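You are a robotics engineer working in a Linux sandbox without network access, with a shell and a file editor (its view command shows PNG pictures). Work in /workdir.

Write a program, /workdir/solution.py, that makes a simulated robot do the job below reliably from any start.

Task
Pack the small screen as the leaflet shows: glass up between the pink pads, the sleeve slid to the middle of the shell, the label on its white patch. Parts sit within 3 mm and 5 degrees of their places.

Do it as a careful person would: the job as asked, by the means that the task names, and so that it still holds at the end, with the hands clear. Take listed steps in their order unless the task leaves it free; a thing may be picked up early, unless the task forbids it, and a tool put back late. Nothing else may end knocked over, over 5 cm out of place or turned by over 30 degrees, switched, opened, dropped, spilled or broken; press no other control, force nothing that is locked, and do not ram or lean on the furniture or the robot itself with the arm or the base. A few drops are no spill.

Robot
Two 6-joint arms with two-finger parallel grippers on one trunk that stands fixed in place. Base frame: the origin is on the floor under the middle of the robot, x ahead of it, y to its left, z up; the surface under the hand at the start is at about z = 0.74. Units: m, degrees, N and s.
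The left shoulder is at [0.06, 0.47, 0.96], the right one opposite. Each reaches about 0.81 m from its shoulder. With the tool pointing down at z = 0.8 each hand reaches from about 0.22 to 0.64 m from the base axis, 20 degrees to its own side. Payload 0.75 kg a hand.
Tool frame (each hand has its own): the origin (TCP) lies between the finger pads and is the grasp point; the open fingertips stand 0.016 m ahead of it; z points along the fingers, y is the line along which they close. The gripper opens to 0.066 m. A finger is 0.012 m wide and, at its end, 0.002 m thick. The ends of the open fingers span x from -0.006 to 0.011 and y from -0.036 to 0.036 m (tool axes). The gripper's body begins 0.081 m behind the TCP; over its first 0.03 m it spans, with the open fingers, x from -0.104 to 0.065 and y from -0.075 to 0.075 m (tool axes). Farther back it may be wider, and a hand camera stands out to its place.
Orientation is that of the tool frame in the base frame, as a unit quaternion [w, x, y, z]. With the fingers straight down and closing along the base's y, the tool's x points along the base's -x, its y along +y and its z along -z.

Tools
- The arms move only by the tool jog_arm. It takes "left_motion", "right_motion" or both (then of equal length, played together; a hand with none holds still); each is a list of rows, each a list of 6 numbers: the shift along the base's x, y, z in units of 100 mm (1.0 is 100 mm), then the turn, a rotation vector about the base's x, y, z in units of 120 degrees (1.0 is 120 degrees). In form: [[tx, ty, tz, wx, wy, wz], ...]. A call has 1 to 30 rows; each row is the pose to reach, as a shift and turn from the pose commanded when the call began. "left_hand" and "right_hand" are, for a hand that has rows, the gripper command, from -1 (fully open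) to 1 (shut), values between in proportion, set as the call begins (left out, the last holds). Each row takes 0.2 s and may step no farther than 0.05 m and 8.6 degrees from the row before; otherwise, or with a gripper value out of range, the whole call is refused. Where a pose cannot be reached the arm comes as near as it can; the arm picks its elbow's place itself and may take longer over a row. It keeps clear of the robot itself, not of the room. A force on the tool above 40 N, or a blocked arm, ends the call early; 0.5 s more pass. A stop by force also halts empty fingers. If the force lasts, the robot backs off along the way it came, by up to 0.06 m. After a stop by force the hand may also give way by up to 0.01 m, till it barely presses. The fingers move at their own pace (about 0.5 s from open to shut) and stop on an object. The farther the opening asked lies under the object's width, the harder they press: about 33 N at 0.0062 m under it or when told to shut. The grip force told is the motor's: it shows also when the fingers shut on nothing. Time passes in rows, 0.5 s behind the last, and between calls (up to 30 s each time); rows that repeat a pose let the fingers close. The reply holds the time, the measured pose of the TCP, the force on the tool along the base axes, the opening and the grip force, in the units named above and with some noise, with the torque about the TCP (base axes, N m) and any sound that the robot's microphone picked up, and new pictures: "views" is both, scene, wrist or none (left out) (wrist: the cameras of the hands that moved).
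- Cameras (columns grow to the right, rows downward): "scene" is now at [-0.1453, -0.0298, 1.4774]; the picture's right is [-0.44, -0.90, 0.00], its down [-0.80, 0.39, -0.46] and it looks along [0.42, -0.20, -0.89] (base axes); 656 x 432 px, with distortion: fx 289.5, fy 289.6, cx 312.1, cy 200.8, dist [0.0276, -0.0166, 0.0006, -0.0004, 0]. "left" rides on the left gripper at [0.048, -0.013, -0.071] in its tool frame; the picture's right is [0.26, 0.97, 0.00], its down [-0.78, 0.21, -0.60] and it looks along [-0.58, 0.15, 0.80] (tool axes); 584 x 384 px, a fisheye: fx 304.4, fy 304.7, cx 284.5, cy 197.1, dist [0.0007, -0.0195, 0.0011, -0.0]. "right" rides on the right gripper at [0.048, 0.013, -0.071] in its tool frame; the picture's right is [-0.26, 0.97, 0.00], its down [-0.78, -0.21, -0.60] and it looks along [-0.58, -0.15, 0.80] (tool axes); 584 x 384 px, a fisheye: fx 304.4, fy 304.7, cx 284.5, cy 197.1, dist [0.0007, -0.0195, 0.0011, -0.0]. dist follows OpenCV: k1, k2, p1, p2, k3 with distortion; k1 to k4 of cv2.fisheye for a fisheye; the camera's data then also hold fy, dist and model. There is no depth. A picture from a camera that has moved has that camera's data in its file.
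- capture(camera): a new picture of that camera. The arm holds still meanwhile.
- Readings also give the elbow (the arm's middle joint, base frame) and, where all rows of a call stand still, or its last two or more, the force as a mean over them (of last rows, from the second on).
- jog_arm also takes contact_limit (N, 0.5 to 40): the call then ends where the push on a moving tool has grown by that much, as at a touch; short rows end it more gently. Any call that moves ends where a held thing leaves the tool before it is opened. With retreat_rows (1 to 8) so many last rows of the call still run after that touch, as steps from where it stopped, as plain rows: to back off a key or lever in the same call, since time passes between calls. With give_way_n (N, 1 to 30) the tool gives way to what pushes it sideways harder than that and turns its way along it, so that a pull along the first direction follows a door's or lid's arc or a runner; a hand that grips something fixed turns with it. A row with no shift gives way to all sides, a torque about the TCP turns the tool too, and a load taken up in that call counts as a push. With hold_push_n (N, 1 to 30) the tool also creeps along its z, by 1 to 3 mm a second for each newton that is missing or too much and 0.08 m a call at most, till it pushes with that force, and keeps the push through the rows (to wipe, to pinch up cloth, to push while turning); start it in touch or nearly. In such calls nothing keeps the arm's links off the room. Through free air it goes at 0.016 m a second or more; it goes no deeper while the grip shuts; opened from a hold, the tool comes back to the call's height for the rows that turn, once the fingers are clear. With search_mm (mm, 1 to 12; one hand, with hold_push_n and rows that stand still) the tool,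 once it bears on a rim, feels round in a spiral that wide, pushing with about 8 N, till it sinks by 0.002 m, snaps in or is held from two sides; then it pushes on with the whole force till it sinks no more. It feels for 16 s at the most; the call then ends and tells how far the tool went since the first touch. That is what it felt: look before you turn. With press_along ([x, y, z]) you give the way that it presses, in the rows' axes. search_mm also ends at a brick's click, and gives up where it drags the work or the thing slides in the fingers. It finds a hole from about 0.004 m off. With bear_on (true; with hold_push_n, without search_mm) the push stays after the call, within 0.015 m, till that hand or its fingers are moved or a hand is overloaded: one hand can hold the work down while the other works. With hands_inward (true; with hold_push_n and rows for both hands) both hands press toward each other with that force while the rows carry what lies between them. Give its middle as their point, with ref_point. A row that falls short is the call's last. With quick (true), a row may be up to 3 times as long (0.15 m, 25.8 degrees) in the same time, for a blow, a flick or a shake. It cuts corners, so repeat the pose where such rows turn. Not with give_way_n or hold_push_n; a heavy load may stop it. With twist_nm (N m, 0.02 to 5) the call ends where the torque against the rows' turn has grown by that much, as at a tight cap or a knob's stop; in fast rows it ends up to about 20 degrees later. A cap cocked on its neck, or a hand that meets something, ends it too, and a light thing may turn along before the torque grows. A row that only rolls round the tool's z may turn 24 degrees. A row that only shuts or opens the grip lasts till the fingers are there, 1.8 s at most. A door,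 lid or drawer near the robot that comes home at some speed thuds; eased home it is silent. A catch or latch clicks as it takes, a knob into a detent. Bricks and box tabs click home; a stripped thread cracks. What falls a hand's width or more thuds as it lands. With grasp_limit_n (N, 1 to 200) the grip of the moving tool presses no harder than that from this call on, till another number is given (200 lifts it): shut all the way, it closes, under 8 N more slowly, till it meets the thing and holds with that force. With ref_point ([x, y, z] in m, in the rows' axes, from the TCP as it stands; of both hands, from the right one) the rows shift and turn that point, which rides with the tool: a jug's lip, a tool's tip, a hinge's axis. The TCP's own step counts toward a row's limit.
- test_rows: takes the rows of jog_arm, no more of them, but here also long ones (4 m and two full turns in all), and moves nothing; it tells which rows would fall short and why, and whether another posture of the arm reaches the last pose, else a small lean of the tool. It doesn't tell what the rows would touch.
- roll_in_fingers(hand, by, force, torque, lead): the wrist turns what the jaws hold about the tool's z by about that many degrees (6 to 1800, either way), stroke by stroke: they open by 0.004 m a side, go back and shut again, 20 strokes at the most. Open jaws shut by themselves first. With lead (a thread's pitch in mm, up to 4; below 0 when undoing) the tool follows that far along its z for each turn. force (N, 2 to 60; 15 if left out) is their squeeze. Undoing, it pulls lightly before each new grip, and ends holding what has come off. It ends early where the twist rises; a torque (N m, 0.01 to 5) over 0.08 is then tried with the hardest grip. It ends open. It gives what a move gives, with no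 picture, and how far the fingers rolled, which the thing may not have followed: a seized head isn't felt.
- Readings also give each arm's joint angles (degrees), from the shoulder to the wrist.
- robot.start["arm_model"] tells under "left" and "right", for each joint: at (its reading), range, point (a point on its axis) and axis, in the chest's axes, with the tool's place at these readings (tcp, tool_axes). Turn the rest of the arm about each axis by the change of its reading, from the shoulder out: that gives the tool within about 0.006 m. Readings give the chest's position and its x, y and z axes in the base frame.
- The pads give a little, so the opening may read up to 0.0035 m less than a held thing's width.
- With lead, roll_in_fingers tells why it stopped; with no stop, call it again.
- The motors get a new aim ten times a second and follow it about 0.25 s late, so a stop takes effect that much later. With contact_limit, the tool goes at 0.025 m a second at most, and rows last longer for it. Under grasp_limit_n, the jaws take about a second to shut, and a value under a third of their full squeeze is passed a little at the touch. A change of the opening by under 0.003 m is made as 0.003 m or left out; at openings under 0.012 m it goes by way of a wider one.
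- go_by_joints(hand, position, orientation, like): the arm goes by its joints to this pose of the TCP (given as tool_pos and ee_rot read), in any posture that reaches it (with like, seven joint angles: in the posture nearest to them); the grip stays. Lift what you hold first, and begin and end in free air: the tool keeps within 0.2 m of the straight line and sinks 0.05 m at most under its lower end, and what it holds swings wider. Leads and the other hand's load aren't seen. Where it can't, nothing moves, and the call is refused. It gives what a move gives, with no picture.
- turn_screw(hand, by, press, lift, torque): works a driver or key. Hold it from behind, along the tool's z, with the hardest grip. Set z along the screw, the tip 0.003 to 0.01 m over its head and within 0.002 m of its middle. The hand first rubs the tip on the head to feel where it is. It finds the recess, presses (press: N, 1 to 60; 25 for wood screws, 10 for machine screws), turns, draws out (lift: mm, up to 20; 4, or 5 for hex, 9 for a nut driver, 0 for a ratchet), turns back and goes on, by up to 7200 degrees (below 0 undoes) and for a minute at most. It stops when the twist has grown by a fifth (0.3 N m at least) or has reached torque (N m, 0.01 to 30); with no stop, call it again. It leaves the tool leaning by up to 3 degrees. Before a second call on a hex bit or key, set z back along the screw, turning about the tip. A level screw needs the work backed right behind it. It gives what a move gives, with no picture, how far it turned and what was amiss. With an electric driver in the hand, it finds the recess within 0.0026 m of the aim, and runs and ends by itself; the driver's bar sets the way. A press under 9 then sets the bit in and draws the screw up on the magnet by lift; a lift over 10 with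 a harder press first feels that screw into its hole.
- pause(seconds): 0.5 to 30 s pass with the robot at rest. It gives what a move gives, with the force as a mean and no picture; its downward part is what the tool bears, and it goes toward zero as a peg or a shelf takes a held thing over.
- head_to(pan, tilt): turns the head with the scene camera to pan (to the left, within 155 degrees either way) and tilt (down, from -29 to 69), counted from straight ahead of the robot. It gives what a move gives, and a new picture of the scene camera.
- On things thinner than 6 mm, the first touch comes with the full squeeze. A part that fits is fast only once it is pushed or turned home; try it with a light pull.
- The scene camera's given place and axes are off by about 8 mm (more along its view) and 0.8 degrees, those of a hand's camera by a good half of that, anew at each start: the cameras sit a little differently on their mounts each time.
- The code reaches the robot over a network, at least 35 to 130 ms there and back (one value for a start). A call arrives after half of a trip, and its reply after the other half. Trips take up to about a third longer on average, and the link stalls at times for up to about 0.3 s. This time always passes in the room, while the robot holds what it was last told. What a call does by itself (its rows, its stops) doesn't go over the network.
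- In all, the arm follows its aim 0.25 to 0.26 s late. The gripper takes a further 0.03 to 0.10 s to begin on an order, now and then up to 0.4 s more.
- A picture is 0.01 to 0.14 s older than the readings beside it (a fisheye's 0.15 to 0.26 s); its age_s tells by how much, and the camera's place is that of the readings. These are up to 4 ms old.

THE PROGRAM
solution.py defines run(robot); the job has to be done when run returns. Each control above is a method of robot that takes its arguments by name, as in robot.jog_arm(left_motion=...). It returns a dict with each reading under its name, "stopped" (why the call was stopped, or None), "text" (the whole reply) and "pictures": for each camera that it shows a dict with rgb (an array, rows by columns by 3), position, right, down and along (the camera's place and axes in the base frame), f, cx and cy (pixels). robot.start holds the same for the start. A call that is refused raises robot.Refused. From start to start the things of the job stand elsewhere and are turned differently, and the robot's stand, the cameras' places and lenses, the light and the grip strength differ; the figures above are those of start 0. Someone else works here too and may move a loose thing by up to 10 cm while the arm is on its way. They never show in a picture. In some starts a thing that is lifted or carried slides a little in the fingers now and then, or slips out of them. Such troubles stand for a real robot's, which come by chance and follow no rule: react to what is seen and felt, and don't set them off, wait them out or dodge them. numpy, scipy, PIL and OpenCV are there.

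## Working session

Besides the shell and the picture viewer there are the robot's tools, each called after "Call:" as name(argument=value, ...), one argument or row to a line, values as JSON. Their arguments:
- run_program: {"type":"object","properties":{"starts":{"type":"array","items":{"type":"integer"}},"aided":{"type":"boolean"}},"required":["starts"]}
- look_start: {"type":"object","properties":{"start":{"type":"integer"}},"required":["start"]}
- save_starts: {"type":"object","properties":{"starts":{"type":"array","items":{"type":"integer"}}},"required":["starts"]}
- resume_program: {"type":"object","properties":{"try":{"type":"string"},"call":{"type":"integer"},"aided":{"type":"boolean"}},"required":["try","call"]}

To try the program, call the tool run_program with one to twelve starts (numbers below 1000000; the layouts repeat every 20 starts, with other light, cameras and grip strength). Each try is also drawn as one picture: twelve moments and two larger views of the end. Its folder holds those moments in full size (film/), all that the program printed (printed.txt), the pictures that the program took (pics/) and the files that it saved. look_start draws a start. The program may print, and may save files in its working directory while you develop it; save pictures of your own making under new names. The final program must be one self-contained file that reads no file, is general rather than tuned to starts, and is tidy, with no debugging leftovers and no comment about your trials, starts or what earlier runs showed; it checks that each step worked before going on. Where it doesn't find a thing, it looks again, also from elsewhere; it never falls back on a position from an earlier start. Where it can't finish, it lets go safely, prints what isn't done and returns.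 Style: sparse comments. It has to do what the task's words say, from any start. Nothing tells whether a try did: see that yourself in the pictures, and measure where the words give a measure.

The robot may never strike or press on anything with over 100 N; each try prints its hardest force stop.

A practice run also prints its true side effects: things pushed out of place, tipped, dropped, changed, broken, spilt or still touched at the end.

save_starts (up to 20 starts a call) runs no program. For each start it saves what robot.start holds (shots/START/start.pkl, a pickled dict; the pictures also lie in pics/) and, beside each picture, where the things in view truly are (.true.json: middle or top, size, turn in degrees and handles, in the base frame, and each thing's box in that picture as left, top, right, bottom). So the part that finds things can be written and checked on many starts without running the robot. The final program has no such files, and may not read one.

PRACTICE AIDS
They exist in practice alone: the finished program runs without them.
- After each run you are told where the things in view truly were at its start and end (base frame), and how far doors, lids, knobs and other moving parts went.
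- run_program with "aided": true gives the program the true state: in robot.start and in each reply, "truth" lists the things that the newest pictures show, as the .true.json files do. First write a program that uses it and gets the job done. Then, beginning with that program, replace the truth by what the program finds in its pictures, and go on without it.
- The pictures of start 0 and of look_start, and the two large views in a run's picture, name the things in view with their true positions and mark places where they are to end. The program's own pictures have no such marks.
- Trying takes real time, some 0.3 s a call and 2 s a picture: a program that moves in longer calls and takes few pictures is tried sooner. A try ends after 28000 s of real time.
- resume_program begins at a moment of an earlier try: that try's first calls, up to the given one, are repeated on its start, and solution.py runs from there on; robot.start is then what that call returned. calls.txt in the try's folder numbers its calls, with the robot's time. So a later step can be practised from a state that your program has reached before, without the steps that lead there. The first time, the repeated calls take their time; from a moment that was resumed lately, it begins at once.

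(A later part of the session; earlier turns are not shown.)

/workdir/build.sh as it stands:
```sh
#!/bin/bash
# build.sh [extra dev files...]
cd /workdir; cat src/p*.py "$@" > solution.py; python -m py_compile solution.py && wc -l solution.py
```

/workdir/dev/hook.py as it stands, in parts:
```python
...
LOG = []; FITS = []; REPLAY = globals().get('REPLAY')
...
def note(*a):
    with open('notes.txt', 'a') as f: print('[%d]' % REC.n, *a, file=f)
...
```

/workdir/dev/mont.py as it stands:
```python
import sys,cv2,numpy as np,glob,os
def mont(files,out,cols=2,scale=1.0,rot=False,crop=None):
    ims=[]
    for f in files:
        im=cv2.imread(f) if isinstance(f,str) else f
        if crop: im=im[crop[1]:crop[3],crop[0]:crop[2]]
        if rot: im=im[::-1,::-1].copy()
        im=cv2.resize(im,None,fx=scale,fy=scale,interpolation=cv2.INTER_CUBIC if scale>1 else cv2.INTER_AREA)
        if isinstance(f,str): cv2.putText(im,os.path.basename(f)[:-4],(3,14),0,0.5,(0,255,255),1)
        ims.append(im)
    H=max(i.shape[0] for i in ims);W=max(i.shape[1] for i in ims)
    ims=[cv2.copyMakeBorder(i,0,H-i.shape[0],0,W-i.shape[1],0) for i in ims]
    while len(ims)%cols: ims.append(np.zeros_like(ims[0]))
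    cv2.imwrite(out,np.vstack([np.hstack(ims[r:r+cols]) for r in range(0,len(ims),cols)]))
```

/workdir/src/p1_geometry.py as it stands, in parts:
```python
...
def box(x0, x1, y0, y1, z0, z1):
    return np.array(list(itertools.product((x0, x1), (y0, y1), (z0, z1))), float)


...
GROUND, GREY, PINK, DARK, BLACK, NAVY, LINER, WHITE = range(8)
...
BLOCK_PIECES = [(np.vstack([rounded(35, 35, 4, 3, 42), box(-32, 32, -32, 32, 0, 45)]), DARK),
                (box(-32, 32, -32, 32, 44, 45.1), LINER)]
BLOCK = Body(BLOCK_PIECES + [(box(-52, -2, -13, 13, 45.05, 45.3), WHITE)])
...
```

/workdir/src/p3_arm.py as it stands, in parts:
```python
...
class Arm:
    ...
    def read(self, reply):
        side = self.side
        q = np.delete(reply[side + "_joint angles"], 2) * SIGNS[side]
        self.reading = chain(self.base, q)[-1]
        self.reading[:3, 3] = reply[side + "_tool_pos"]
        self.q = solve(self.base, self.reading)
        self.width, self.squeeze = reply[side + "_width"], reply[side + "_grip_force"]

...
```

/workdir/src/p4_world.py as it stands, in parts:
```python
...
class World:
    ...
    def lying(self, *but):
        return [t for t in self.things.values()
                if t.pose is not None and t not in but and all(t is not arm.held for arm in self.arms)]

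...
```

```bash
cd /workdir && cat src/p4_world.py; cat dev/hook.py dev/x1.py dev/show.py; cat runs/012_start7/notes.txt
```

```text
# ---------------------------------------------------------------- what is known of the room

TABLE_AREA = (0.17, 0.72, -0.62, 0.6)
KINDS = {"rest": REST, "pad": PAD, "screen": SCREEN, "shell": SHELL, "sleeve": SLEEVE, "block": BLOCK}


class Thing:
    def __init__(self, name, kind, slot):
        self.name, self.look, self.body, self.slot = name, kind, KINDS[kind], slot
        self.thin = kind in ("pad", "screen")
        self.pose = None

    def spread(self, place, yaw):
        return spread_of(place, place, *((8, 6) if self.thin else (0.1, 0.05)), yaw)


class World:
    """A Kalman filter over both arms' errors and the things' poses, and moves that keep clear of them."""

    def __init__(self, robot):
        self.robot = robot
        self.left, self.right = self.arms = [Arm(robot, side) for side in ("left", "right")]
        size = len(ERRORS)
        for i, arm in enumerate(self.arms):
            arm.slot = np.arange(size) + i * size
        names = ("rest", "block", "first pad", "second pad", "screen", "shell", "sleeve")
        self.things = {name: Thing(name, name.split()[-1], np.arange(6) + 2 * size + 6 * i)
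                       for i, name in enumerate(names)}
        self.cov = np.diag(np.r_[ERRORS, ERRORS, np.ones(6 * len(names))] ** 2)
        self.fixed = [(TRUNK, np.eye(4))]

    def put(self, thing, pose, spread):
        thing.pose = pose
        self.cov[thing.slot] = self.cov[:, thing.slot] = 0
        self.cov[np.ix_(thing.slot, thing.slot)] = spread

    def loosen(self, thing, by):
        """Allows for a thing having slid by so many millimetres and degrees."""
        self.cov[np.ix_(thing.slot, thing.slot)] += spread_of(by, by, 0, 0, by)

    def lying(self, *but):
        return [t for t in self.things.values()
                if t.pose is not None and t not in but and all(t is not arm.held for arm in self.arms)]

    def bodies(self, arm, *but):
        """Everything with a known shape, apart from an arm and what it holds."""
        found = self.fixed + [(t.body, t.pose) for t in self.lying(*but)]
        for other in self.arms:
            if other is not arm:
                found.append((hand_body(round(other.width / MM)), other.pose))
                found += [(other.held.body, other.pose @ other.grip)] if other.held else []
        return found

    # ------------------------------------------------------------ seeing

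    def picture(self, arm):
        distance, angle = gap_between(arm.last_look, arm.pose)
        kept, slot = np.exp(-distance / 0.15 - angle / 60), arm.slot[POSTURAL]
        arm.errors[POSTURAL] *= kept
        self.cov[slot] *= kept
        self.cov[:, slot] *= kept
        self.cov[slot, slot] += (1 - kept ** 2) * ERRORS[POSTURAL] ** 2
        arm.last_look = arm.pose
        return arm.picture()

    def aim(self, view, arm, thing):
        """Prepares a view for looking at one thing: its camera's pose and what stands in the way."""
        view.pose = arm.pose @ arm.camera
        bodies = self.bodies(arm, thing) + [(finger_shade(round(arm.width / MM)), arm.pose @ inv(TIP))]
        if arm.held and arm.held is not thing:
            bodies.append((arm.held.body, arm.pose @ arm.grip))
        view.blockers = [(body, inv(view.pose) @ T) for body, T in bodies]

    def relative(self, arm, thing, x):
        camera = arm.pose_at(arm.q, arm.errors + x[:-6]) @ arm.camera
        return inv(camera) @ thing.pose @ from_twist(x[-6:])

    def expect(self, arm, thing):
        """A thing's pose in the camera, and how uncertain that is."""
        slots = np.r_[arm.slot, thing.slot]
        guess = self.relative(arm, thing, np.zeros(len(slots)))
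        _, H = slopes(lambda x: to_twist(inv(guess) @ self.relative(arm, thing, x)), len(slots))
        return guess, H @ self.cov[np.ix_(slots, slots)] @ H.T

    def absorb(self, arm, thing, fit, limit=np.inf):
        """Takes a fit into the filter, unless it disagrees with it beyond the limit."""
        slots, measured = np.r_[arm.slot, thing.slot], fit.T @ from_twist(fit.rest)
        ray = inv(measured)[:3, 3]
        noise = 4 * inv(fit.information + inv(spread_of(300, 300, 300, 100, 100))) + spread_of(0.1, 0.1, 0.1, 0.15, 0.1)
        noise[:3, :3] += 0.003 ** 2 * np.outer(ray, ray)
        x = np.zeros(len(self.cov))
        for _ in range(3):
            miss, H = slopes(lambda d: to_twist(inv(measured) @ self.relative(arm, thing, x[slots] + d)), len(slots))
            S = H @ self.cov[np.ix_(slots, slots)] @ H.T + noise
            gain, news = self.cov[:, slots] @ H.T @ inv(S), H @ x[slots] - miss
            x = gain @ news
        self.surprise = news @ inv(S) @ news
        if self.surprise > limit:
            return False
        self.cov -= gain @ S @ gain.T
        self.cov = (self.cov + self.cov.T) / 2
        for each in self.arms:
            each.errors = each.errors + x[each.slot]
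        for each in self.things.values():
            if each.pose is not None:
                each.pose = each.pose @ from_twist(x[each.slot])
        return True

    def track(self, view, arm, thing):
        """Measures a thing where it is expected."""
        guess, spread = self.expect(arm, thing)
        if np.sqrt(spread[0, 0] + spread[1, 1]) > 10 * MM:
            return False
        spread = 4 * spread + spread_of(1, 1, 0.5, 0.5, 1)
        if spread[0, 0] + spread[1, 1] > (3 * MM) ** 2:
            guess = slide_search(view, thing.body, guess, 10 * MM, 6)
        fit = Fit(view, thing.body, guess, spread)
        return fit.good and self.absorb(arm, thing, fit, 40)

    def places(self, view, thing, area, least):
        """Where in an area the picture looks like the thing, and no twin of it is known to be."""
        yaws = range(-90, 91, 6) if thing.look == "block" else range(0, 180, 6)
        twins = [t.pose[:2, 3] for t in self.lying(thing) if t.look == thing.look]
        return [flat(x, y, yaw, TABLE_Z + thing.thin * 0.01)
                for score, x, y, yaw in candidates(view, thing.look, area, 3, yaws)
                if score > least and all(norm(twin - (x, y)) > 0.045 for twin in twins)]

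    def search(self, view, arm, thing):
        """Looks for a thing anywhere in the picture."""
        x, y = carry(view.pose, [0, 0, 0.15])[:2]
        for pose in self.places(view, thing, (x - 0.22, x + 0.22, y - 0.22, y + 0.22), 0.45):
            guess = slide_search(view, thing.body, inv(view.pose) @ pose, 10 * MM, 6)
            fit = Fit(view, thing.body, guess, spread_of(8, 8, 8, 5, 6), (9, 7, 5, 3, 2, 2))
            if fit.good:
                self.put(thing, pose, thing.spread(50, 20))
                return self.absorb(arm, thing, fit)
        return False

    def look(self, arm, *wanted):
        """Takes a picture and measures what it shows. Tells whether the wanted things were among it."""
        view, missing = self.picture(arm), []
        for thing in self.lying(*wanted) + list(wanted):
            self.aim(view, arm, thing)
            if thing.pose is not None:
                middle = carry(inv(view.pose), thing.pose[:3, 3])
                near = norm(middle) < 0.3 and view.within(view.pixels(middle), -60)
                if (near or thing in wanted) and self.track(view, arm, thing):
                    continue
            if thing in wanted and not self.search(view, arm, thing):
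                missing.append(thing)
        self.view = view
        return not missing

    def calibrate(self, arm):
        """Finds the camera's seat from the fingers in its pictures."""
        for yaw in (0, 40, -40):
            arm.go(self.parking(arm) @ turn("z", yaw), 0.04)
            shots = []
            for width in (0.045, 0.02, OPEN):
                arm.open_to(width)
                shots.insert(0, (arm.picture(), arm.width))
            mount, quality = fit_mount(shots, arm.given_mount)
            if quality > 0.7:
                arm.mount = mount
                return
        raise Trouble(f"the {arm.side} camera does not show its fingers")

    # ------------------------------------------------------------ moving

    @staticmethod
    def parking(arm):
        return shift(0.27, 0, 0.01) @ arm.base @ DOWN

    def room(self, arm, T, width=None, but=(), bodies=None):
        """The clearance that a hand, with its load, has to spare at a pose."""
        hand = hand_body(round((arm.width if width is None else width) / MM))
        local = np.vstack([hand.points, hand.corners])
        need = np.minimum(0.1 * norm(local * [1, 0, 1], axis=1) - 0.5 * MM, 0.01)
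        if arm.held and arm.held not in but:
            load = carry(arm.grip, arm.held.body.points[::3])
            local, need = np.vstack([local, load]), np.r_[need, np.full(len(load), 4 * MM)]
        points = carry(T, local)
        spare = (points[:, 2] - TABLE_Z - need).min() + MM
        for body, there in self.bodies(arm, *but) if bodies is None else bodies:
            if body.distance(there, T[:3, 3]) < 0.28:
                spare = min(spare, (body.distance(there, points) - need).min(), hand.distance(T, carry(there, body.corners)).min())
        return spare

    def fits(self, arm, T, width=None, but=()):
        return arm.ease(T) > 2 and self.room(arm, T, width, but) > 0

    def travel(self, arm, goal, pace=0.04):
        """Goes up as far as needed, across, and down."""
        start = arm.pose
        for height in TABLE_Z + np.array([0.0, 0.02, 0.032, 0.05, 0.075, 0.11, 0.16, 0.22]):
            ends = [shift(z=max(height - T[2, 3], 0)) @ T for T in (start, goal)]
            path = arm.line(*ends, 0.025)
            if path and all(self.room(arm, T) > 3 * MM and arm.ease(T) > -4 for T in [ends[0], *map(arm.pose_at, path)]):
                for T in ends + [goal]:
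                    if max(np.multiply(gap_between(arm.pose, T), (1 / MM, 4))) > 3:
                        arm.go(T, pace)
                return
        raise Trouble(f"the {arm.side} arm has no free way")

    def park(self, arm):
        self.travel(arm, self.parking(arm))

    def viewpoint(self, arm, point, height, yaw):
        """A pose in reach, near the given yaw, from which a point is seen between the fingers."""
        outward = np.arctan2(*(point - arm.base[:3, 3])[1::-1]) / DEG
        for lean, swing in itertools.product((0, 15, 30, 45), (0, 30, -30, 60, -60, 90, -90)):
            T = (shift(*point) @ turn("z", outward) @ turn("y", -lean) @ turn("z", yaw + swing - outward)
                 @ shift(-0.35 * height, 0, height) @ DOWN)
            if arm.ease(T) > 4 and self.room(arm, T) > 0.015:
                return T
        return None

    def view_from(self, arm, point, height, yaw, *wanted):
        T = self.viewpoint(arm, point, height, yaw)
        if T is None:
            return False
        self.travel(arm, T)
        return self.look(arm, *wanted)

    def nearest_arm(self, T):
        return min(self.arms, key=lambda arm: norm((T - arm.base)[:2, 3]))

    def survey(self, *wanted):
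        """Rough places of things, from the head's camera."""
        for arm in self.arms:
            if not arm.held:
                self.park(arm)
        view = View(self.robot.head_to(pan=0, tilt=52)["pictures"]["scene"])
        view.blockers = [(body, inv(view.pose) @ T) for body, T in self.bodies(None, *self.things.values())]
        if len(self.fixed) == 1:
            score, x, y, yaw = candidates(view, "leaflet", (0.4, 0.76, -0.4, 0.4), 1, range(-72, 73, 4), 5 * MM)[0]
            if score > 0.6:
                self.fixed.append((LEAFLET, flat(x, y, yaw)))
                view.blockers.append((LEAFLET, inv(view.pose) @ flat(x, y, yaw)))
        for thing in wanted:
            thing.pose = None
        for thing in wanted:
            for pose in self.places(view, thing, TABLE_AREA, 0.64)[:1]:
                self.put(thing, pose, thing.spread(20, 6))

    def find(self, thing):
        """Measures a thing from above: where it was, around there, then wherever it may be."""
        for attempt in range(2):
            if thing.pose is not None:
                arm, point = self.nearest_arm(thing.pose), thing.pose[:3, 3].copy()
                for height, yaw in ((0.11, 0), (0.18, 50), (0.18, -50)):
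                    if self.view_from(arm, point, height, yaw, thing):
                        return
            self.survey(thing)
        for x, y in itertools.product((0.26, 0.45), np.arange(-0.5, 0.55, 0.2)):
            if self.view_from(self.nearest_arm(shift(x, y)), np.array([x, y, TABLE_Z]), 0.2, 0, thing):
                return
        raise Trouble(f"the {thing.name} is nowhere to be seen")


import pickle, time, traceback, os
LOG = []; FITS = []; REPLAY = globals().get('REPLAY')
class Rec:
    def __init__(s, r):
        s.r = r; s.start = r.start; s.Refused = r.Refused; s.n = 0; LOG.append(('start', {}, r.start))
    def __getattr__(s, n):
        def f(**k):
            o = getattr(s.r, n)(**k); s.n += 1; LOG.append((n, k, o)); return o
        return f
def note(*a):
    with open('notes.txt', 'a') as f: print('[%d]' % REC.n, *a, file=f)
def sv(T): return '(%.1f %.1f %.1f | %.1f %.1f %.1f)' % (*T[:3, 3] * 1000, *Rotation.from_matrix(T[:3, :3]).as_euler('xyz', degrees=True))
_fit = Fit.__init__
def _fit2(s, view, body, guess, *a, **k):
    _fit(s, view, body, guess, *a, **k)
    if hasattr(s, 'pixels'): FITS.append((REC.n, s.pixels, s.hits, s.good))
    World.lastfit = s
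Fit.__init__ = _fit2
_absorb = World.absorb
def _absorb2(s, arm, thing, fit, *a, **k):
    before = thing.pose; cam = arm.pose @ arm.camera; m = cam @ fit.T @ from_twist(fit.rest)
    ok = _absorb(s, arm, thing, fit, *a, **k)
    LOG.append(('fit', dict(side=arm.side, name=thing.name, T=fit.T, n=REC.n, ok=ok, q=arm.q, cam=arm.camera, width=arm.width, pose=thing.pose), None))
    note('   ', arm.side[0], thing.name.ljust(10), 'q %.2f n %3d d %3.0f chi %5.1f' % (fit.quality, fit.count, norm(fit.T[:3, 3]) * 1000, s.surprise), 'inn', sv(inv(before) @ m), sv(thing.pose) if ok else 'REJECTED')
    return ok
World.absorb = _absorb2
_look = World.look
def _look2(s, arm, *wanted):
    ok = _look(s, arm, *wanted)
    note('look', arm.side, [t.name for t in wanted], 'ok' if ok else 'MISSING q %.2f n %d' % (World.lastfit.quality, World.lastfit.count), sv(arm.pose), 'dq', arm.errors[:6], 'z %.1f' % (arm.errors[6] * 1000))
    return ok
World.look = _look2
_run = run
def run(robot):
    global REC
    np.set_printoptions(precision=2, suppress=True, linewidth=170)
    REC = Rec(robot)
    try: _run(REC)
    except Exception: note(traceback.format_exc()); print(traceback.format_exc()[-700:])
    finally: pickle.dump(LOG, open('log.pkl', 'wb')); pickle.dump(FITS, open('fits.pkl', 'wb'))


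def run(robot):
    w=World(robot); T=w.things
    for a in w.arms: w.calibrate(a)
    w.survey(*T.values())
    for t in T.values(): note(t.name,None if t.pose is None else sv(t.pose))
    for t in T.values():
        w.find(t); arm=w.nearest_arm(t.pose)
        for other in w.arms:
            if other is not arm: w.park(other)
        for h,dy in ((0.11,-50),(0.09,50),(0.06,0),(0.03,0)) if t.name!='rest' else ((0.16,60),):
            w.view_from(arm,t.pose[:3,3]+[0,0,t.body.corners[:,2].max()],h,wrap(yaw_of(t.pose),180)+dy,t)
        w.park(arm)
    for t in T.values(): print(t.name,sv(t.pose))
# show.py run n1 n2 ... [s=scale] [c=cols] [crop=x0,y0,x1,y1] [raw]
import sys,pickle,cv2,numpy as np,glob
from mont import mont
run=glob.glob('/workdir/runs/'+sys.argv[1])[0]; o=dict(a.split('=') for a in sys.argv[2:] if '=' in a)
L=[l for l in pickle.load(open(run+'/log.pkl','rb')) if l[0] not in('dev','fit')]; F=pickle.load(open(run+'/fits.pkl','rb'))
s=float(o.get('s',0.8)); ims=[]; have=[i for i,l in enumerate(L) if i and l[2].get('pictures')]
ns=[]
for a in sys.argv[2:]:
    if a.isdigit(): ns.append(min(have,key=lambda i:abs(i-int(a))))
    elif '-' in a and '=' not in a: x,y=map(int,a.split('-')); ns+=[i for i in have if x<=i<=y]
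for n in ns:
  for cam,p in L[n][2]['pictures'].items():
    im=cv2.resize(np.asarray(p['rgb'])[...,::-1],None,fx=s,fy=s,interpolation=cv2.INTER_CUBIC if s>1 else cv2.INTER_AREA)
    if 'g' in o: im=(255*(im/255.)**float(o['g'])).astype(np.uint8)
    if 'raw' not in sys.argv:
        for k,px,hit,good in F:
            if k==n:
                for u,h in zip(px,hit): cv2.circle(im,tuple(((u+.5)*s-.5).round().astype(int).tolist()),1,((0,255,0) if good else (255,200,0)) if h else (0,0,255),-1)
    if cam!='scene': im=im[::-1,::-1].copy()
    if 'crop' in o: c=[int(int(v)*s) for v in o['crop'].split(',')]; im=im[c[1]:c[3],c[0]:c[2]].copy()
    cv2.putText(im,f'{n} {cam}',(3,14),0,0.5,(0,255,255),1); ims.append(im)
mont(ims,'/workdir/v/'+o.get('o','a')+'.png',int(o.get('c',3))); print(ns)
[17] rest (380.0 322.5 740.0 | 0.0 0.0 174.0)
[17] block (490.0 -210.0 740.0 | 0.0 0.0 42.0)
[17] first pad (380.0 230.0 750.0 | 0.0 0.0 174.0)
[17] second pad (392.5 422.5 750.0 | 0.0 0.0 174.0)
[17] screen (382.5 327.5 750.0 | 0.0 0.0 0.0)
[17] shell (360.0 57.5 740.0 | 0.0 0.0 156.0)
[17] sleeve (337.5 -87.5 740.0 | 0.0 0.0 144.0)
[19]     l rest       q 0.97 n  91 d 217 chi   2.5 inn (4.5 7.1 1.5 | -2.9 0.8 -2.2) (380.3 323.7 740.0 | -0.0 0.0 -4.4)
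[19] look left ['rest'] ok (344.8 331.2 849.6 | 177.3 0.8 177.6) dq [-0.17  0.19  0.13  3.5   0.06 -0.05] z -0.1
[21]     l rest       q 0.95 n 130 d 287 chi   1.4 inn (1.4 -1.4 0.0 | -0.7 0.1 -0.2) (382.3 329.7 740.0 | -0.0 0.0 -3.2)
[21] look left ['rest'] ok (351.1 281.6 915.4 | 179.7 0.4 -123.1) dq [ 0.39  0.2   0.15  3.86  0.35 -0.93] z -0.2
[25] look right ['block'] MISSING q 0.53 n 282 (450.6 -209.3 851.2 | 179.9 0.1 179.9) dq [0. 0. 0. 0. 0. 0.] z 0.0
[28] look right ['block'] MISSING q 0.23 n 208 (450.5 -258.5 920.0 | -179.9 0.1 -130.2) dq [0. 0. 0. 0. 0. 0.] z 0.0
[31]     r block      q 0.71 n 283 d 284 chi   1.1 inn (3.5 2.0 7.3 | -0.2 0.5 0.4) (484.8 -225.0 740.0 | 0.0 0.0 36.3)
[31] look right ['block'] ok (450.7 -158.9 915.3 | 179.5 -0.3 130.0) dq [-0.05  0.58  0.27  0.18 -1.18  0.01] z -0.3
[33] look right ['block'] MISSING q 0.56 n 374 (445.9 -215.9 895.4 | -179.7 0.1 166.2) dq [-0.05  0.58  0.27  0.18 -1.18  0.01] z -0.3
[36] look right ['block'] MISSING q 0.19 n 170 (483.7 -253.5 877.5 | -179.9 0.1 -93.8) dq [-0.05  0.58  0.27  0.18 -1.18  0.01] z -0.3
[38] look right ['block'] MISSING q 0.20 n 184 (470.1 -238.4 846.3 | -179.9 0.2 -143.6) dq [-0.05  0.58  0.27  0.18 -1.18  0.01] z -0.3
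[40] look right ['block'] MISSING q 0.02 n 204 (476.7 -231.5 817.1 | 179.9 0.1 -143.7) dq [-0.05  0.58  0.27  0.18 -1.18  0.01] z -0.3
[43]     l rest       q 0.98 n 134 d 259 chi   0.6 inn (0.8 0.6 0.4 | 0.1 -0.1 0.0) (382.7 328.4 740.0 | -0.0 -0.0 -3.1)
[43]     l first pad  q 1.00 n 133 d 217 chi   0.2 inn (3.4 2.3 3.2 | -0.2 -0.6 2.8) (378.1 233.6 753.2 | -0.2 -0.6 176.8)
[43] look left ['first pad'] ok (339.7 228.6 859.8 | -179.8 -0.2 179.9) dq [ 0.2   0.38 -0.05  3.89  0.38 -1.28] z -0.2
[45]     l rest       q 0.90 n 124 d 232 chi   0.2 inn (0.1 0.2 0.1 | -0.1 -0.0 -0.1) (382.3 328.1 740.0 | -0.0 -0.0 -3.1)
[45]     l first pad  q 1.00 n  98 d 224 chi   1.0 inn (-0.1 0.4 -0.9 | -0.0 0.8 0.1) (376.7 233.1 753.0 | -0.5 -0.4 176.7)
[45] look left ['first pad'] ok (354.8 264.1 867.4 | 179.9 0.0 127.0) dq [ 0.03  0.34 -0.01  3.88  0.48 -1.34] z -0.1
[48]     l rest       q 0.94 n 119 d 263 chi   0.7 inn (-0.2 -0.1 0.4 | 0.1 0.5 0.0) (382.0 328.2 740.0 | -0.0 0.0 -3.2)
[48]     l first pad  q 1.00 n  93 d 203 chi   3.3 inn (0.3 -0.2 -0.0 | 1.3 0.4 0.1) (378.4 235.3 753.2 | 0.2 -0.2 177.1)
[48] look left ['first pad'] ok (357.7 211.7 848.3 | -179.8 0.0 -132.9) dq [ 0.51  0.31 -0.    3.82  0.46 -1.17] z -0.2
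[50]     l rest       q 0.79 n 136 d 215 chi   0.5 inn (-0.4 -0.0 0.2 | 0.1 -0.0 0.1) (382.8 330.0 740.0 | -0.0 -0.0 -2.9)
[50]     l first pad  q 1.00 n 100 d 172 chi   0.2 inn (-0.1 0.1 -0.0 | -0.2 -0.1 -0.0) (377.8 234.3 753.2 | 0.2 -0.3 176.9)
[50] look left ['first pad'] ok (357.5 235.6 818.3 | -179.9 -0.0 176.7) dq [ 0.37  0.32 -0.05  3.78  0.5  -1.1 ] z -0.3
[52]     l first pad  q 1.00 n 100 d 140 chi   0.3 inn (0.0 -0.2 -0.1 | -0.2 0.2 -0.1) (377.6 234.3 753.2 | 0.1 -0.2 176.9)
[52] look left ['first pad'] ok (368.6 234.7 788.6 | 179.9 0.2 177.0) dq [ 0.34  0.29 -0.03  3.79  0.52 -1.15] z -0.4
[55]     l rest       q 0.94 n  71 d 237 chi   1.2 inn (-0.9 -1.1 0.3 | 0.1 0.6 0.1) (382.7 328.1 740.0 | -0.0 -0.0 -3.0)
[55]     l first pad  q 1.00 n  39 d 272 chi  20.6 inn (-0.7 2.6 -1.9 | -2.5 1.0 0.6) (378.0 232.3 753.4 | -0.6 -0.2 176.8)
[55]     l second pad q 1.00 n 133 d 216 chi   0.2 inn (2.4 0.1 2.9 | -0.1 -0.4 2.8) (388.6 422.5 752.8 | -0.1 -0.4 176.8)
[55] look left ['second pad'] ok (356.2 420.4 861.3 | 179.8 0.3 179.6) dq [ 0.13  0.35 -0.26  3.83  0.55 -1.29] z -0.8
[57]     l rest       q 0.97 n 156 d 273 chi   0.7 inn (-0.2 0.4 -1.0 | -0.2 -1.0 -0.1) (382.5 327.5 740.0 | 0.0 0.0 -3.1)
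[57]     l second pad q 1.00 n  94 d 224 chi   2.7 inn (-0.1 0.8 -0.9 | 0.2 0.8 0.2) (387.8 422.5 753.1 | -0.2 -0.3 176.9)
[57] look left ['second pad'] ok (364.2 452.7 866.7 | -179.8 -0.2 127.1) dq [ 0.13  0.29 -0.15  3.82  0.5  -1.36] z -0.7
[61]     l rest       q 0.96 n  79 d 202 chi   0.8 inn (-0.5 -0.3 -0.1 | -0.1 0.3 -0.0) (382.6 327.7 740.0 | -0.0 0.0 -3.0)
[61]     l second pad q 1.00 n  92 d 202 chi   1.7 inn (0.2 -0.2 0.0 | 1.1 0.3 0.0) (388.0 422.9 753.1 | 0.3 -0.2 177.0)
[61] look left ['second pad'] ok (367.2 399.8 847.1 | -180.0 0.1 -132.9) dq [ 0.24  0.32 -0.22  3.81  0.54 -1.35] z -0.7
[63]     l rest       q 0.82 n  62 d 197 chi   0.4 inn (0.3 -0.6 0.3 | 0.0 0.4 0.1) (383.1 328.1 740.0 | -0.0 0.0 -2.9)
[63]     l second pad q 1.00 n 100 d 171 chi   0.3 inn (-0.1 0.1 -0.2 | -0.3 -0.0 0.0) (388.2 422.8 753.1 | 0.3 -0.2 177.0)
[63] look left ['second pad'] ok (368.2 424.2 817.6 | 180.0 -0.1 177.2) dq [ 0.24  0.34 -0.24  3.8   0.52 -1.32] z -0.7
[65]     l rest       q 0.77 n  53 d 168 chi   0.8 inn (-0.6 -0.1 0.4 | -0.3 -0.0 -0.1) (383.0 327.8 740.0 | -0.0 0.0 -3.0)
[65]     l second pad q 1.00 n 100 d 139 chi   0.8 inn (0.2 0.1 -0.1 | -0.2 0.2 -0.0) (388.1 422.8 753.1 | 0.2 -0.1 177.0)
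[65] look left ['second pad'] ok (380.4 423.0 788.0 | -180.0 -0.0 177.0) dq [ 0.27  0.29 -0.26  3.77  0.58 -1.3 ] z -0.9
[68]     l rest       q 0.98 n 123 d 229 chi   0.4 inn (0.1 0.1 0.1 | 0.1 -0.2 0.0) (382.9 327.9 740.0 | -0.0 0.0 -2.9)
[68]     l first pad  q 1.00 n  62 d 229 chi   2.4 inn (-0.9 1.0 -2.9 | 0.9 0.4 0.0) (378.1 232.5 753.4 | -0.8 -0.1 176.9)
[68]     l second pad q 1.00 n  73 d 247 chi   1.0 inn (-0.3 -0.6 -0.4 | -0.2 0.2 -0.0) (388.1 422.1 753.2 | 0.3 -0.2 176.9)
[68]     l screen     q 0.88 n 228 d 219 chi   0.2 inn (-1.6 -0.7 1.7 | 2.0 -1.0 2.9) (384.1 327.3 751.6 | 1.8 -0.9 176.9)
[68] look left ['screen'] ok (345.4 327.5 860.9 | -179.8 -0.1 179.7) dq [ 0.17  0.32 -0.32  3.76  0.64 -1.27] z -0.9
[70]     l rest       q 1.00 n 137 d 233 chi   1.5 inn (-0.0 0.4 -0.1 | -0.3 -0.8 -0.2) (382.7 327.3 740.0 | -0.0 0.0 -3.0)
[70]     l first pad  q 1.00 n  38 d 263 chi   4.8 inn (-1.4 2.9 -3.1 | -0.5 1.1 0.7) (378.1 232.3 753.4 | -0.9 -0.1 176.9)
[70]     l second pad q 1.00 n  81 d 218 chi   1.2 inn (-0.1 -0.4 -0.4 | -0.1 0.1 0.1) (388.3 422.4 753.1 | 0.3 -0.2 176.9)
[70] look left ['screen'] MISSING q 0.11 n 202 (363.0 358.1 865.5 | 179.7 -0.1 127.3) dq [ 0.18  0.34 -0.34  3.8   0.64 -1.32] z -1.0
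[73]     l rest       q 0.96 n  97 d 213 chi   0.3 inn (-0.1 -0.3 0.3 | -0.1 0.3 -0.1) (383.0 327.5 740.0 | -0.0 0.0 -3.0)
[73]     l first pad  q 1.00 n  51 d 188 chi   2.3 inn (-0.1 -0.6 -0.3 | 0.8 -0.4 0.1) (378.2 232.5 753.4 | -0.9 -0.1 177.0)
[73]     l second pad q 1.00 n  69 d 253 chi   0.3 inn (-0.8 -1.2 -1.3 | -0.7 -0.3 0.4) (388.2 422.5 753.1 | 0.2 -0.2 177.0)
[73] look left ['screen'] MISSING q 0.56 n 169 (364.8 303.1 846.2 | -179.8 0.2 -133.1) dq [ 0.19  0.35 -0.35  3.81  0.66 -1.34] z -0.9
[75]     l rest       q 0.76 n 117 d 180 chi   0.5 inn (-0.3 -0.1 -0.1 | 0.1 -0.1 0.1) (382.9 327.5 740.0 | -0.0 0.0 -3.0)
[75]     l first pad  q 1.00 n  57 d 185 chi   4.7 inn (-0.7 2.1 -3.9 | 1.5 0.4 0.1) (377.9 232.1 753.3 | -1.1 -0.1 176.9)
[75]     l second pad q 1.00 n  61 d 202 chi   0.5 inn (-0.1 -0.4 -0.2 | -0.2 0.1 0.1) (388.2 422.1 753.1 | 0.3 -0.2 176.9)
[75]     l screen     q 0.83 n 202 d 170 chi   2.0 inn (0.3 -0.2 0.3 | -0.7 0.6 -0.0) (384.4 328.4 751.8 | 1.5 -0.6 177.0)
[75] look left ['screen'] ok (364.3 329.2 815.1 | -179.8 0.1 176.9) dq [ 0.3   0.36 -0.4   3.81  0.71 -1.34] z -1.0
[77]     l rest       q 0.66 n  77 d 151 chi   0.5 inn (0.3 -0.3 -0.1 | -0.0 0.1 0.1) (383.4 328.3 740.0 | -0.0 0.0 -2.9)
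[77]     l first pad  q 1.00 n  47 d 160 chi  12.1 inn (-0.2 1.5 -1.6 | -0.6 0.4 0.2) (379.0 233.1 753.3 | -1.5 -0.0 177.1)
[77]     l second pad q 1.00 n  54 d 177 chi   0.3 inn (-0.2 -0.3 -0.2 | -0.3 0.2 -0.1) (388.7 423.3 753.1 | 0.2 -0.1 177.1)
[77]     l screen     q 0.75 n 202 d 140 chi   5.2 inn (0.3 -0.4 0.3 | -0.1 0.5 -0.1) (385.0 329.5 752.0 | 1.5 -0.5 177.2)
[77] look left ['screen'] ok (375.2 332.0 787.1 | -180.0 -0.1 177.2) dq [ 0.5   0.41 -0.47  3.8   0.73 -1.3 ] z -0.9
[80]     l first pad  q 1.00 n  41 d 293 chi   5.1 inn (-0.5 -1.0 -0.0 | 1.4 0.0 0.1) (380.0 233.8 753.4 | -1.3 -0.0 177.2)
[80]     l shell      q 0.71 n 133 d 226 chi   1.6 inn (-5.1 -1.9 -1.1 | 0.4 0.6 -3.2) (369.3 64.3 740.0 | 0.0 0.0 159.0)
[80] look left ['shell'] ok (322.1 57.3 851.5 | -179.9 0.1 180.0) dq [ 0.51  0.44 -0.51  3.8   0.72 -1.3 ] z -0.9
[82]     l shell      q 0.79 n 135 d 232 chi   0.9 inn (0.0 -0.2 -0.2 | -0.3 0.5 0.3) (369.1 64.3 740.0 | 0.0 0.0 159.1)
[82] look left ['shell'] ok (356.9 101.3 863.1 | -179.9 -0.3 109.2) dq [ 0.49  0.45 -0.51  3.8   0.72 -1.3 ] z -0.9
[85]     l shell      q 0.77 n 119 d 213 chi   1.9 inn (0.4 0.1 0.6 | 0.7 0.6 -0.2) (368.8 64.2 740.0 | 0.0 0.0 159.0)
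[85] look left ['shell'] ok (341.6 48.6 845.8 | -179.9 -0.1 -151.3) dq [ 0.48  0.49 -0.52  3.78  0.7  -1.26] z -0.8
[87]     l first pad  q 1.00 n  78 d 238 chi   6.3 inn (0.2 -0.5 -0.4 | 1.1 0.0 0.2) (380.0 233.6 753.4 | -1.1 -0.1 177.2)
[87]     l shell      q 0.88 n 142 d 181 chi   0.6 inn (0.1 0.2 -0.0 | 0.0 -0.3 0.0) (369.0 64.0 740.0 | 0.0 0.0 159.0)
[87] look left ['shell'] ok (350.2 71.5 815.2 | 179.9 0.0 159.1) dq [ 0.48  0.5  -0.55  3.79  0.71 -1.25] z -0.8
[89]     l first pad  q 1.00 n  48 d 219 chi   1.9 inn (-0.3 -0.2 -0.3 | 0.6 -0.2 0.4) (380.2 233.5 753.4 | -1.0 -0.1 177.2)
[89]     l shell      q 0.90 n 134 d 151 chi   2.1 inn (0.4 -0.0 -0.2 | 0.0 0.3 -0.0) (368.6 63.9 740.0 | 0.0 0.0 159.0)
[89] look left ['shell'] ok (359.6 67.4 786.6 | -179.9 0.1 158.8) dq [ 0.46  0.49 -0.57  3.77  0.75 -1.23] z -0.9
[92]     r sleeve     q 0.88 n 181 d 218 chi  19.5 inn (-2.7 -0.6 -5.5 | 3.1 1.1 1.2) (344.3 -91.4 740.0 | 0.0 0.0 144.9)
[92] look right ['sleeve'] ok (302.3 -81.2 855.4 | 177.9 0.9 179.4) dq [-0.1   0.33  0.02  0.69 -2.76  0.14] z 0.0
[95]     r sleeve     q 0.91 n 180 d 228 chi   8.3 inn (0.5 -0.5 -2.4 | 0.7 1.1 -0.3) (345.3 -89.3 740.0 | 0.0 0.0 145.4)
[95] look right ['sleeve'] ok (340.5 -53.0 869.6 | -179.9 -0.4 96.0) dq [-0.31  0.19 -0.02  1.11 -2.8  -0.95] z -0.2
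[98]     r sleeve     q 0.83 n 180 d 205 chi   2.0 inn (-0.4 -0.1 -1.2 | 0.1 0.4 0.2) (344.7 -88.6 740.0 | 0.0 0.0 145.6)
[98] look right ['sleeve'] ok (313.9 -96.8 846.7 | 179.7 -0.1 -164.7) dq [-0.29  0.16 -0.01  1.26 -2.82 -1.1 ] z -0.1
[100]     r sleeve     q 0.86 n 180 d 174 chi   2.1 inn (0.3 -0.2 -0.9 | 0.0 0.4 0.0) (345.1 -89.0 740.0 | 0.0 0.0 145.7)
[100] look right ['sleeve'] ok (327.7 -77.0 818.3 | 179.9 -0.2 145.7) dq [-0.43  0.06  0.12  1.38 -2.89 -1.4 ] z 0.0
[103]     r block      q 0.90 n 163 d 279 chi  30.8 inn (-0.9 4.6 1.9 | 0.6 -0.6 2.3) (494.4 -218.0 740.0 | 0.0 -0.0 37.5)
[103]     r sleeve     q 0.82 n 180 d 144 chi   3.6 inn (0.2 0.2 -0.8 | 0.4 -0.0 -0.1) (343.3 -89.9 739.9 | 0.0 -0.0 146.0)
[103] look right ['sleeve'] ok (334.1 -81.1 788.8 | -179.9 -0.4 145.8) dq [-0.58 -0.05  0.25  1.84 -2.68 -2.08] z -0.1
```

```bash
cd /workdir/dev && python show.py 012_start7 25 28 31 33 36 38 40 70 73 s=0.9 c=3
```

```text
[25, 28, 31, 33, 36, 38, 40, 70, 73]
```

View /workdir/v/a.png

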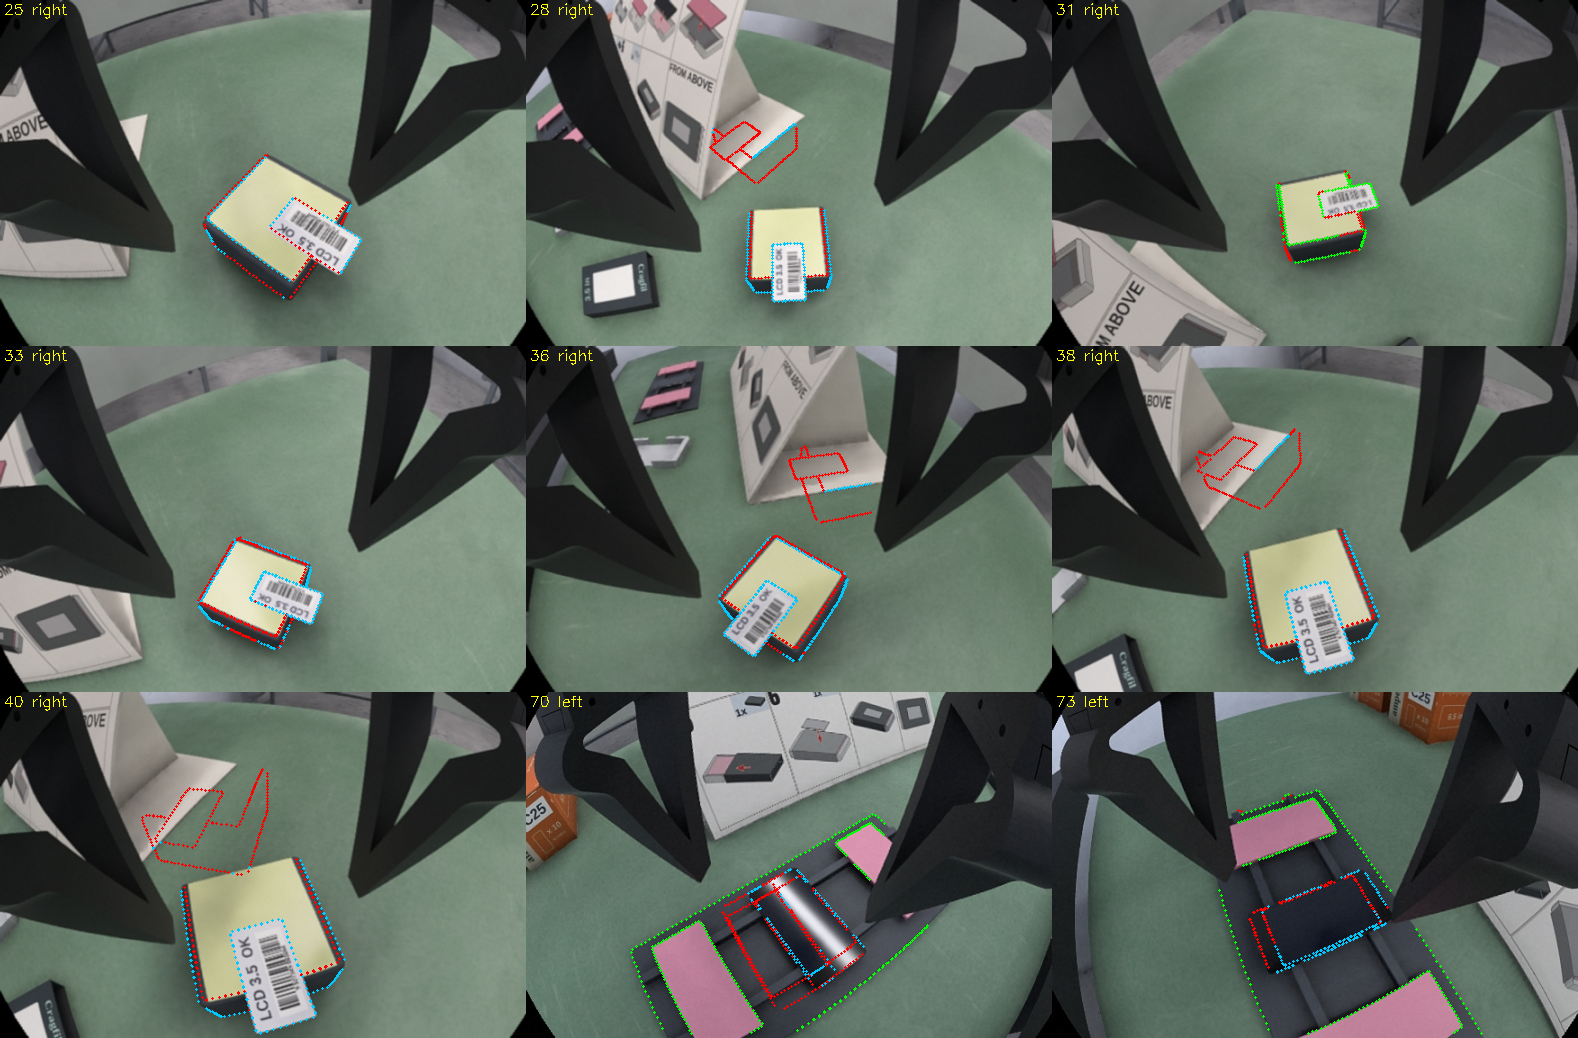

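```bash
cd /workdir/dev && python show.py 012_start7 40 25 s=3.2 c=2 crop=170,150,420,384 raw g=0.6 && cat o2.py lib.py && python -c "
import json,glob
for f in glob.glob('/workdir/shots/7/pics/*scene*.true.json'):
    for t in json.load(open(f)) if isinstance(json.load(open(f)),list) else json.load(open(f)).items(): print(t)
"
```

```text
[40, 25]
from vis1 import *
from mont import mont
O=pickle.load(open('o1.pkl','rb'))
def calib(name,mk,par,prior):
    obs=[o for o in O if o['name']==name and len(o['f']['idx'])>80]
    for o in obs: o['v']=View(o['pic']); o['occ']=[(finger_body(o['r'][o['h']+'_width']),inv(o['X']))]
    par0=dict(par)
    for rnd,rs in enumerate([(6,4,3),(4,3),(3,2),(2,2),(2,2)]):
        b=Body(mk(**par)); keys=list(prior); dP=[]
        for k in keys:
            p2=dict(par); p2[k]+=0.01; dP.append((b.points(np.vstack([v for v,m in mk(**p2)])/1000)-b.P)/0.01)
        A=np.diag([1/prior[k]**2 for k in keys]); g=A@[par[k]-par0[k] for k in keys]; G=[]
        for o in obs:
            v=o['v']; f=o['f']=fit(v,b,o['f']['T'],o['occ'],rs=rs); T=f['T']; P=b.P[f['idx']]
            F=lambda T,P:((v.proj(ap(T,P))-f['e'])*f['n']).sum(1)
            r0=F(T,P); J=np.array([(F(T@exp6(d*1e-6),P)-r0)/1e-6 for d in np.eye(6)]).T
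            Jp=np.array([(F(T,P+d[f['idx']]*0.01)-r0)/0.01 for d in dP]).T
            w=f['ok']/(1+(r0/(0.3*rs[-1]))**2); Hi=inv(J.T@(J*w[:,None])); B=Jp.T@(J*w[:,None])
            A+=Jp.T@(Jp*w[:,None])-B@Hi@B.T; g+=Jp.T@(w*r0)-B@Hi@(J.T@(w*r0)); G.append((f['good'],np.median(np.abs(r0[f['ok']]))))
        for k,d in zip(keys,np.linalg.solve(A,g)): par[k]-=d
        print(np.mean(G,0),{k:round(float(v),2) for k,v in par.items()})
    return [draw(o['v'],o['f'],2,80) for o in obs[::5][:8]]
ims=calib('card sleeve',sleeve_parts,dict(L=48,W=30,H=17,pl=29,pw=17),dict(W=1,H=1,pl=2,pw=2))
calib('foam pad',pad_parts,dict(L=49,W=24.5,H=4),dict(W=1,H=1))
ims=calib('moulded screen shell',shell_parts,dict(L=57,W=28,H=14,nl=5,ty=2,tt=2,tb=2,nh=19,fw=23,ft=1.5,wi=26,li=50.5),dict(W=1,H=.5,nl=1,ty=1,tt=1,tb=1,nh=2,fw=2,ft=1,wi=1))
for o in O: o.pop('v',0); o.pop('occ',0)
pickle.dump(O,open('o2.pkl','wb')); mont(ims,'../v/a.png',4)
import glob,pickle,json,sys,time
for _f in sorted(glob.glob('/workdir/src/p*.py')): exec(compile(open(_f).read(),_f,'exec'))
from mont import mont
np.set_printoptions(precision=2,suppress=True,linewidth=170)
def truth(st):
    T={}
    for c in ['scene','left','right']:
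        for t in json.load(open(f'/workdir/shots/{st}/pics/000_{c}.true.json'))['things']: T[(t['name'],tuple(t['centre']))]=t
    return list(T.values())
def draw(v,f,scale=2,half=110):
    im=cv2.resize(np.clip(v.image,0,255).astype(np.uint8)[...,::-1],None,fx=scale,fy=scale,interpolation=cv2.INTER_CUBIC)
    for u,ok in zip(f.pixels,f.hits):
        cv2.circle(im,tuple(((u+.5)*scale-.5).round().astype(int).tolist()),1,(0,255,0) if ok else (0,0,255),-1)
    c=(f.pixels.mean(0)*scale).astype(int); im=cv2.copyMakeBorder(im,600,600,600,600,0); h=int(half*scale)
    return im[c[1]+600-h:c[1]+600+h,c[0]+600-h:c[0]+600+h]
def scenes(st):
    L=pickle.load(open(f'/workdir/runs/{"010" if st<10 else "011"}_start{st}/log.pkl','rb'))
    return [l[2]['pictures']['scene'] for l in L if l[0]=='head_to']
('time_s', 0.0)
('things', [{'name': 'moulded screen shell', 'centre': [0.358, 0.054, 0.747], 'size': [0.114, 0.056, 0.014], 'yaw': 158.0, 'tilt': 0, 'foot_top_z': [0.74, 0.754], 'box': [322, 137, 365, 180]}, {'name': 'foam pad', 'centre': [0.374, 0.223, 0.756], 'size': [0.098, 0.049, 0.004], 'yaw': -4.0, 'tilt': 0, 'foot_top_z': [0.754, 0.758], 'box': [265, 121, 296, 156]}, {'name': 'small phone screen', 'centre': [0.381, 0.318, 0.756], 'size': [0.098, 0.049, 0.004], 'yaw': -4.0, 'tilt': 0, 'foot_top_z': [0.754, 0.757], 'box': [231, 113, 262, 146]}, {'name': 'foam pad', 'centre': [0.388, 0.412, 0.756], 'size': [0.098, 0.049, 0.004], 'yaw': -4.0, 'tilt': 0, 'foot_top_z': [0.754, 0.758], 'box': [196, 103, 229, 136]}, {'name': 'card sleeve', 'centre': [0.335, -0.092, 0.749], 'size': [0.096, 0.06, 0.017], 'yaw': 146.0, 'tilt': 0, 'foot_top_z': [0.74, 0.757], 'box': [377, 156, 423, 198]}, {'name': 'sleeve label', 'centre': [0.463, -0.233, 0.785], 'size': [0.05, 0.026, 0.0], 'yaw': 38.0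, 'tilt': 0, 'foot_top_z': [0.785, 0.786], 'box': [457, 129, 478, 146]}, {'name': 'ribbed pad rest', 'centre': [0.381, 0.318, 0.747], 'size': [0.29, 0.13, 0.014], 'yaw': -94.0, 'tilt': 0, 'foot_top_z': [0.74, 0.754], 'box': [186, 100, 307, 166]}, {'name': 'sleeve leaflet', 'centre': [0.593, 0.11, 0.873], 'size': [0.42, 0.193, 0.265], 'yaw': -95.0, 'tilt': 0, 'foot_top_z': [0.74, 1.005], 'box': [258, -31, 447, 132]}, {'name': 'label block', 'centre': [0.484, -0.216, 0.762], 'size': [0.07, 0.07, 0.045], 'yaw': -52.0, 'tilt': 0, 'foot_top_z': [0.74, 0.785], 'box': [436, 116, 481, 154]}])
```

View /workdir/v/a.png

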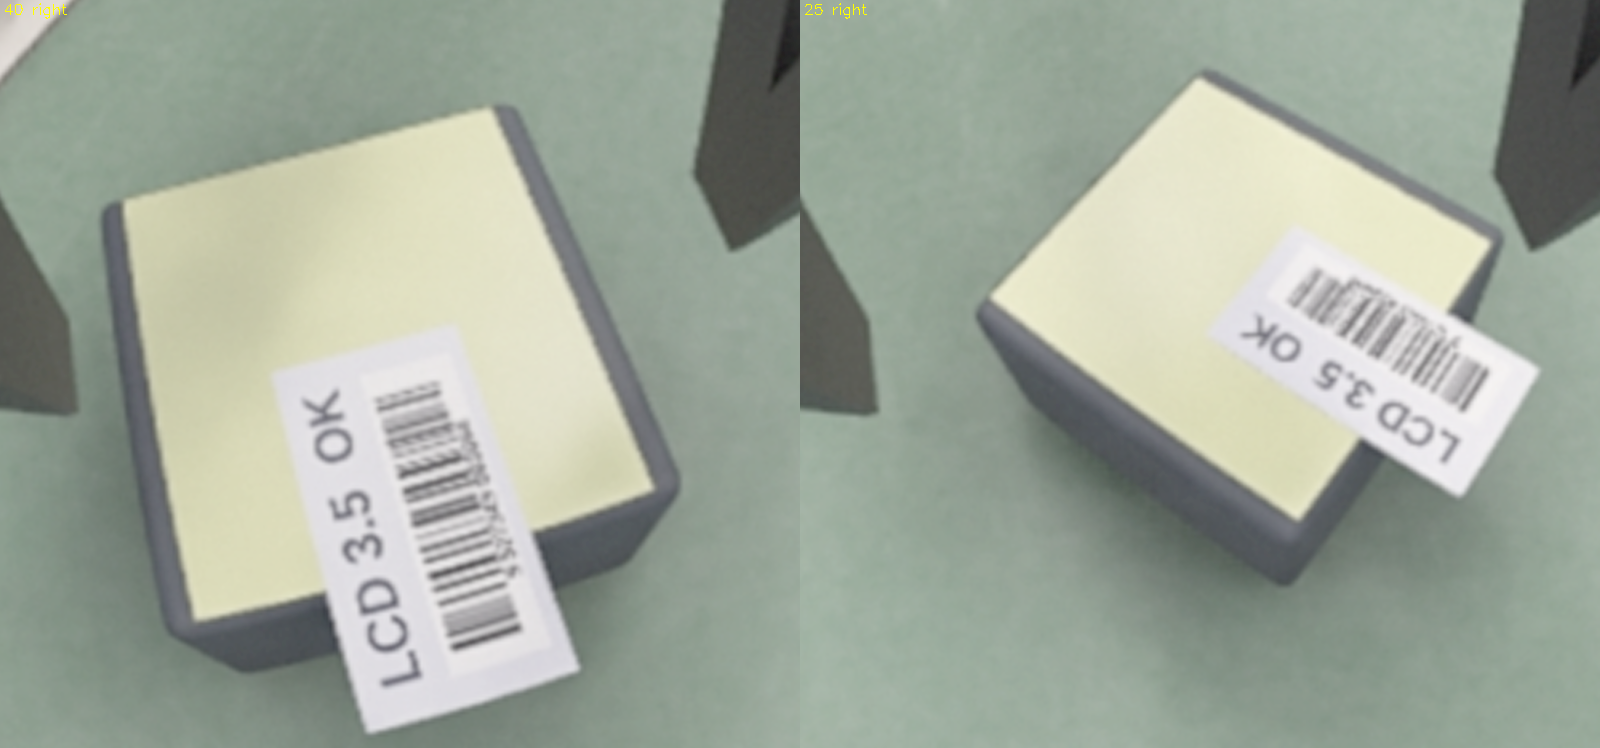

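```bash
cd /workdir && python - <<'E'
import re
s=open('dev/hook.py').read()
s=s.replace("""    note('look',""","""    cam = arm.pose @ arm.camera
    LOG.append(('dev', dict(kind='look', n=REC.n, side=arm.side, width=arm.width, cam=cam, tip=arm.pose, wanted=[t.name for t in wanted], poses={t.name: t.pose for t in s.lying()}), None))
    note('look',""")
open('dev/hook.py','w').write(s)
s=open('src/p1_geometry.py').read()
s=s.replace("(box(-32, 32, -32, 32, 44, 45.1), LINER)","(box(-33, 33, -30.5, 30.5, 44, 45.1), LINER)")
open('src/p1_geometry.py','w').write(s)
E
./build.sh dev/x1.py dev/hook.py
```

```text
965 solution.py
```

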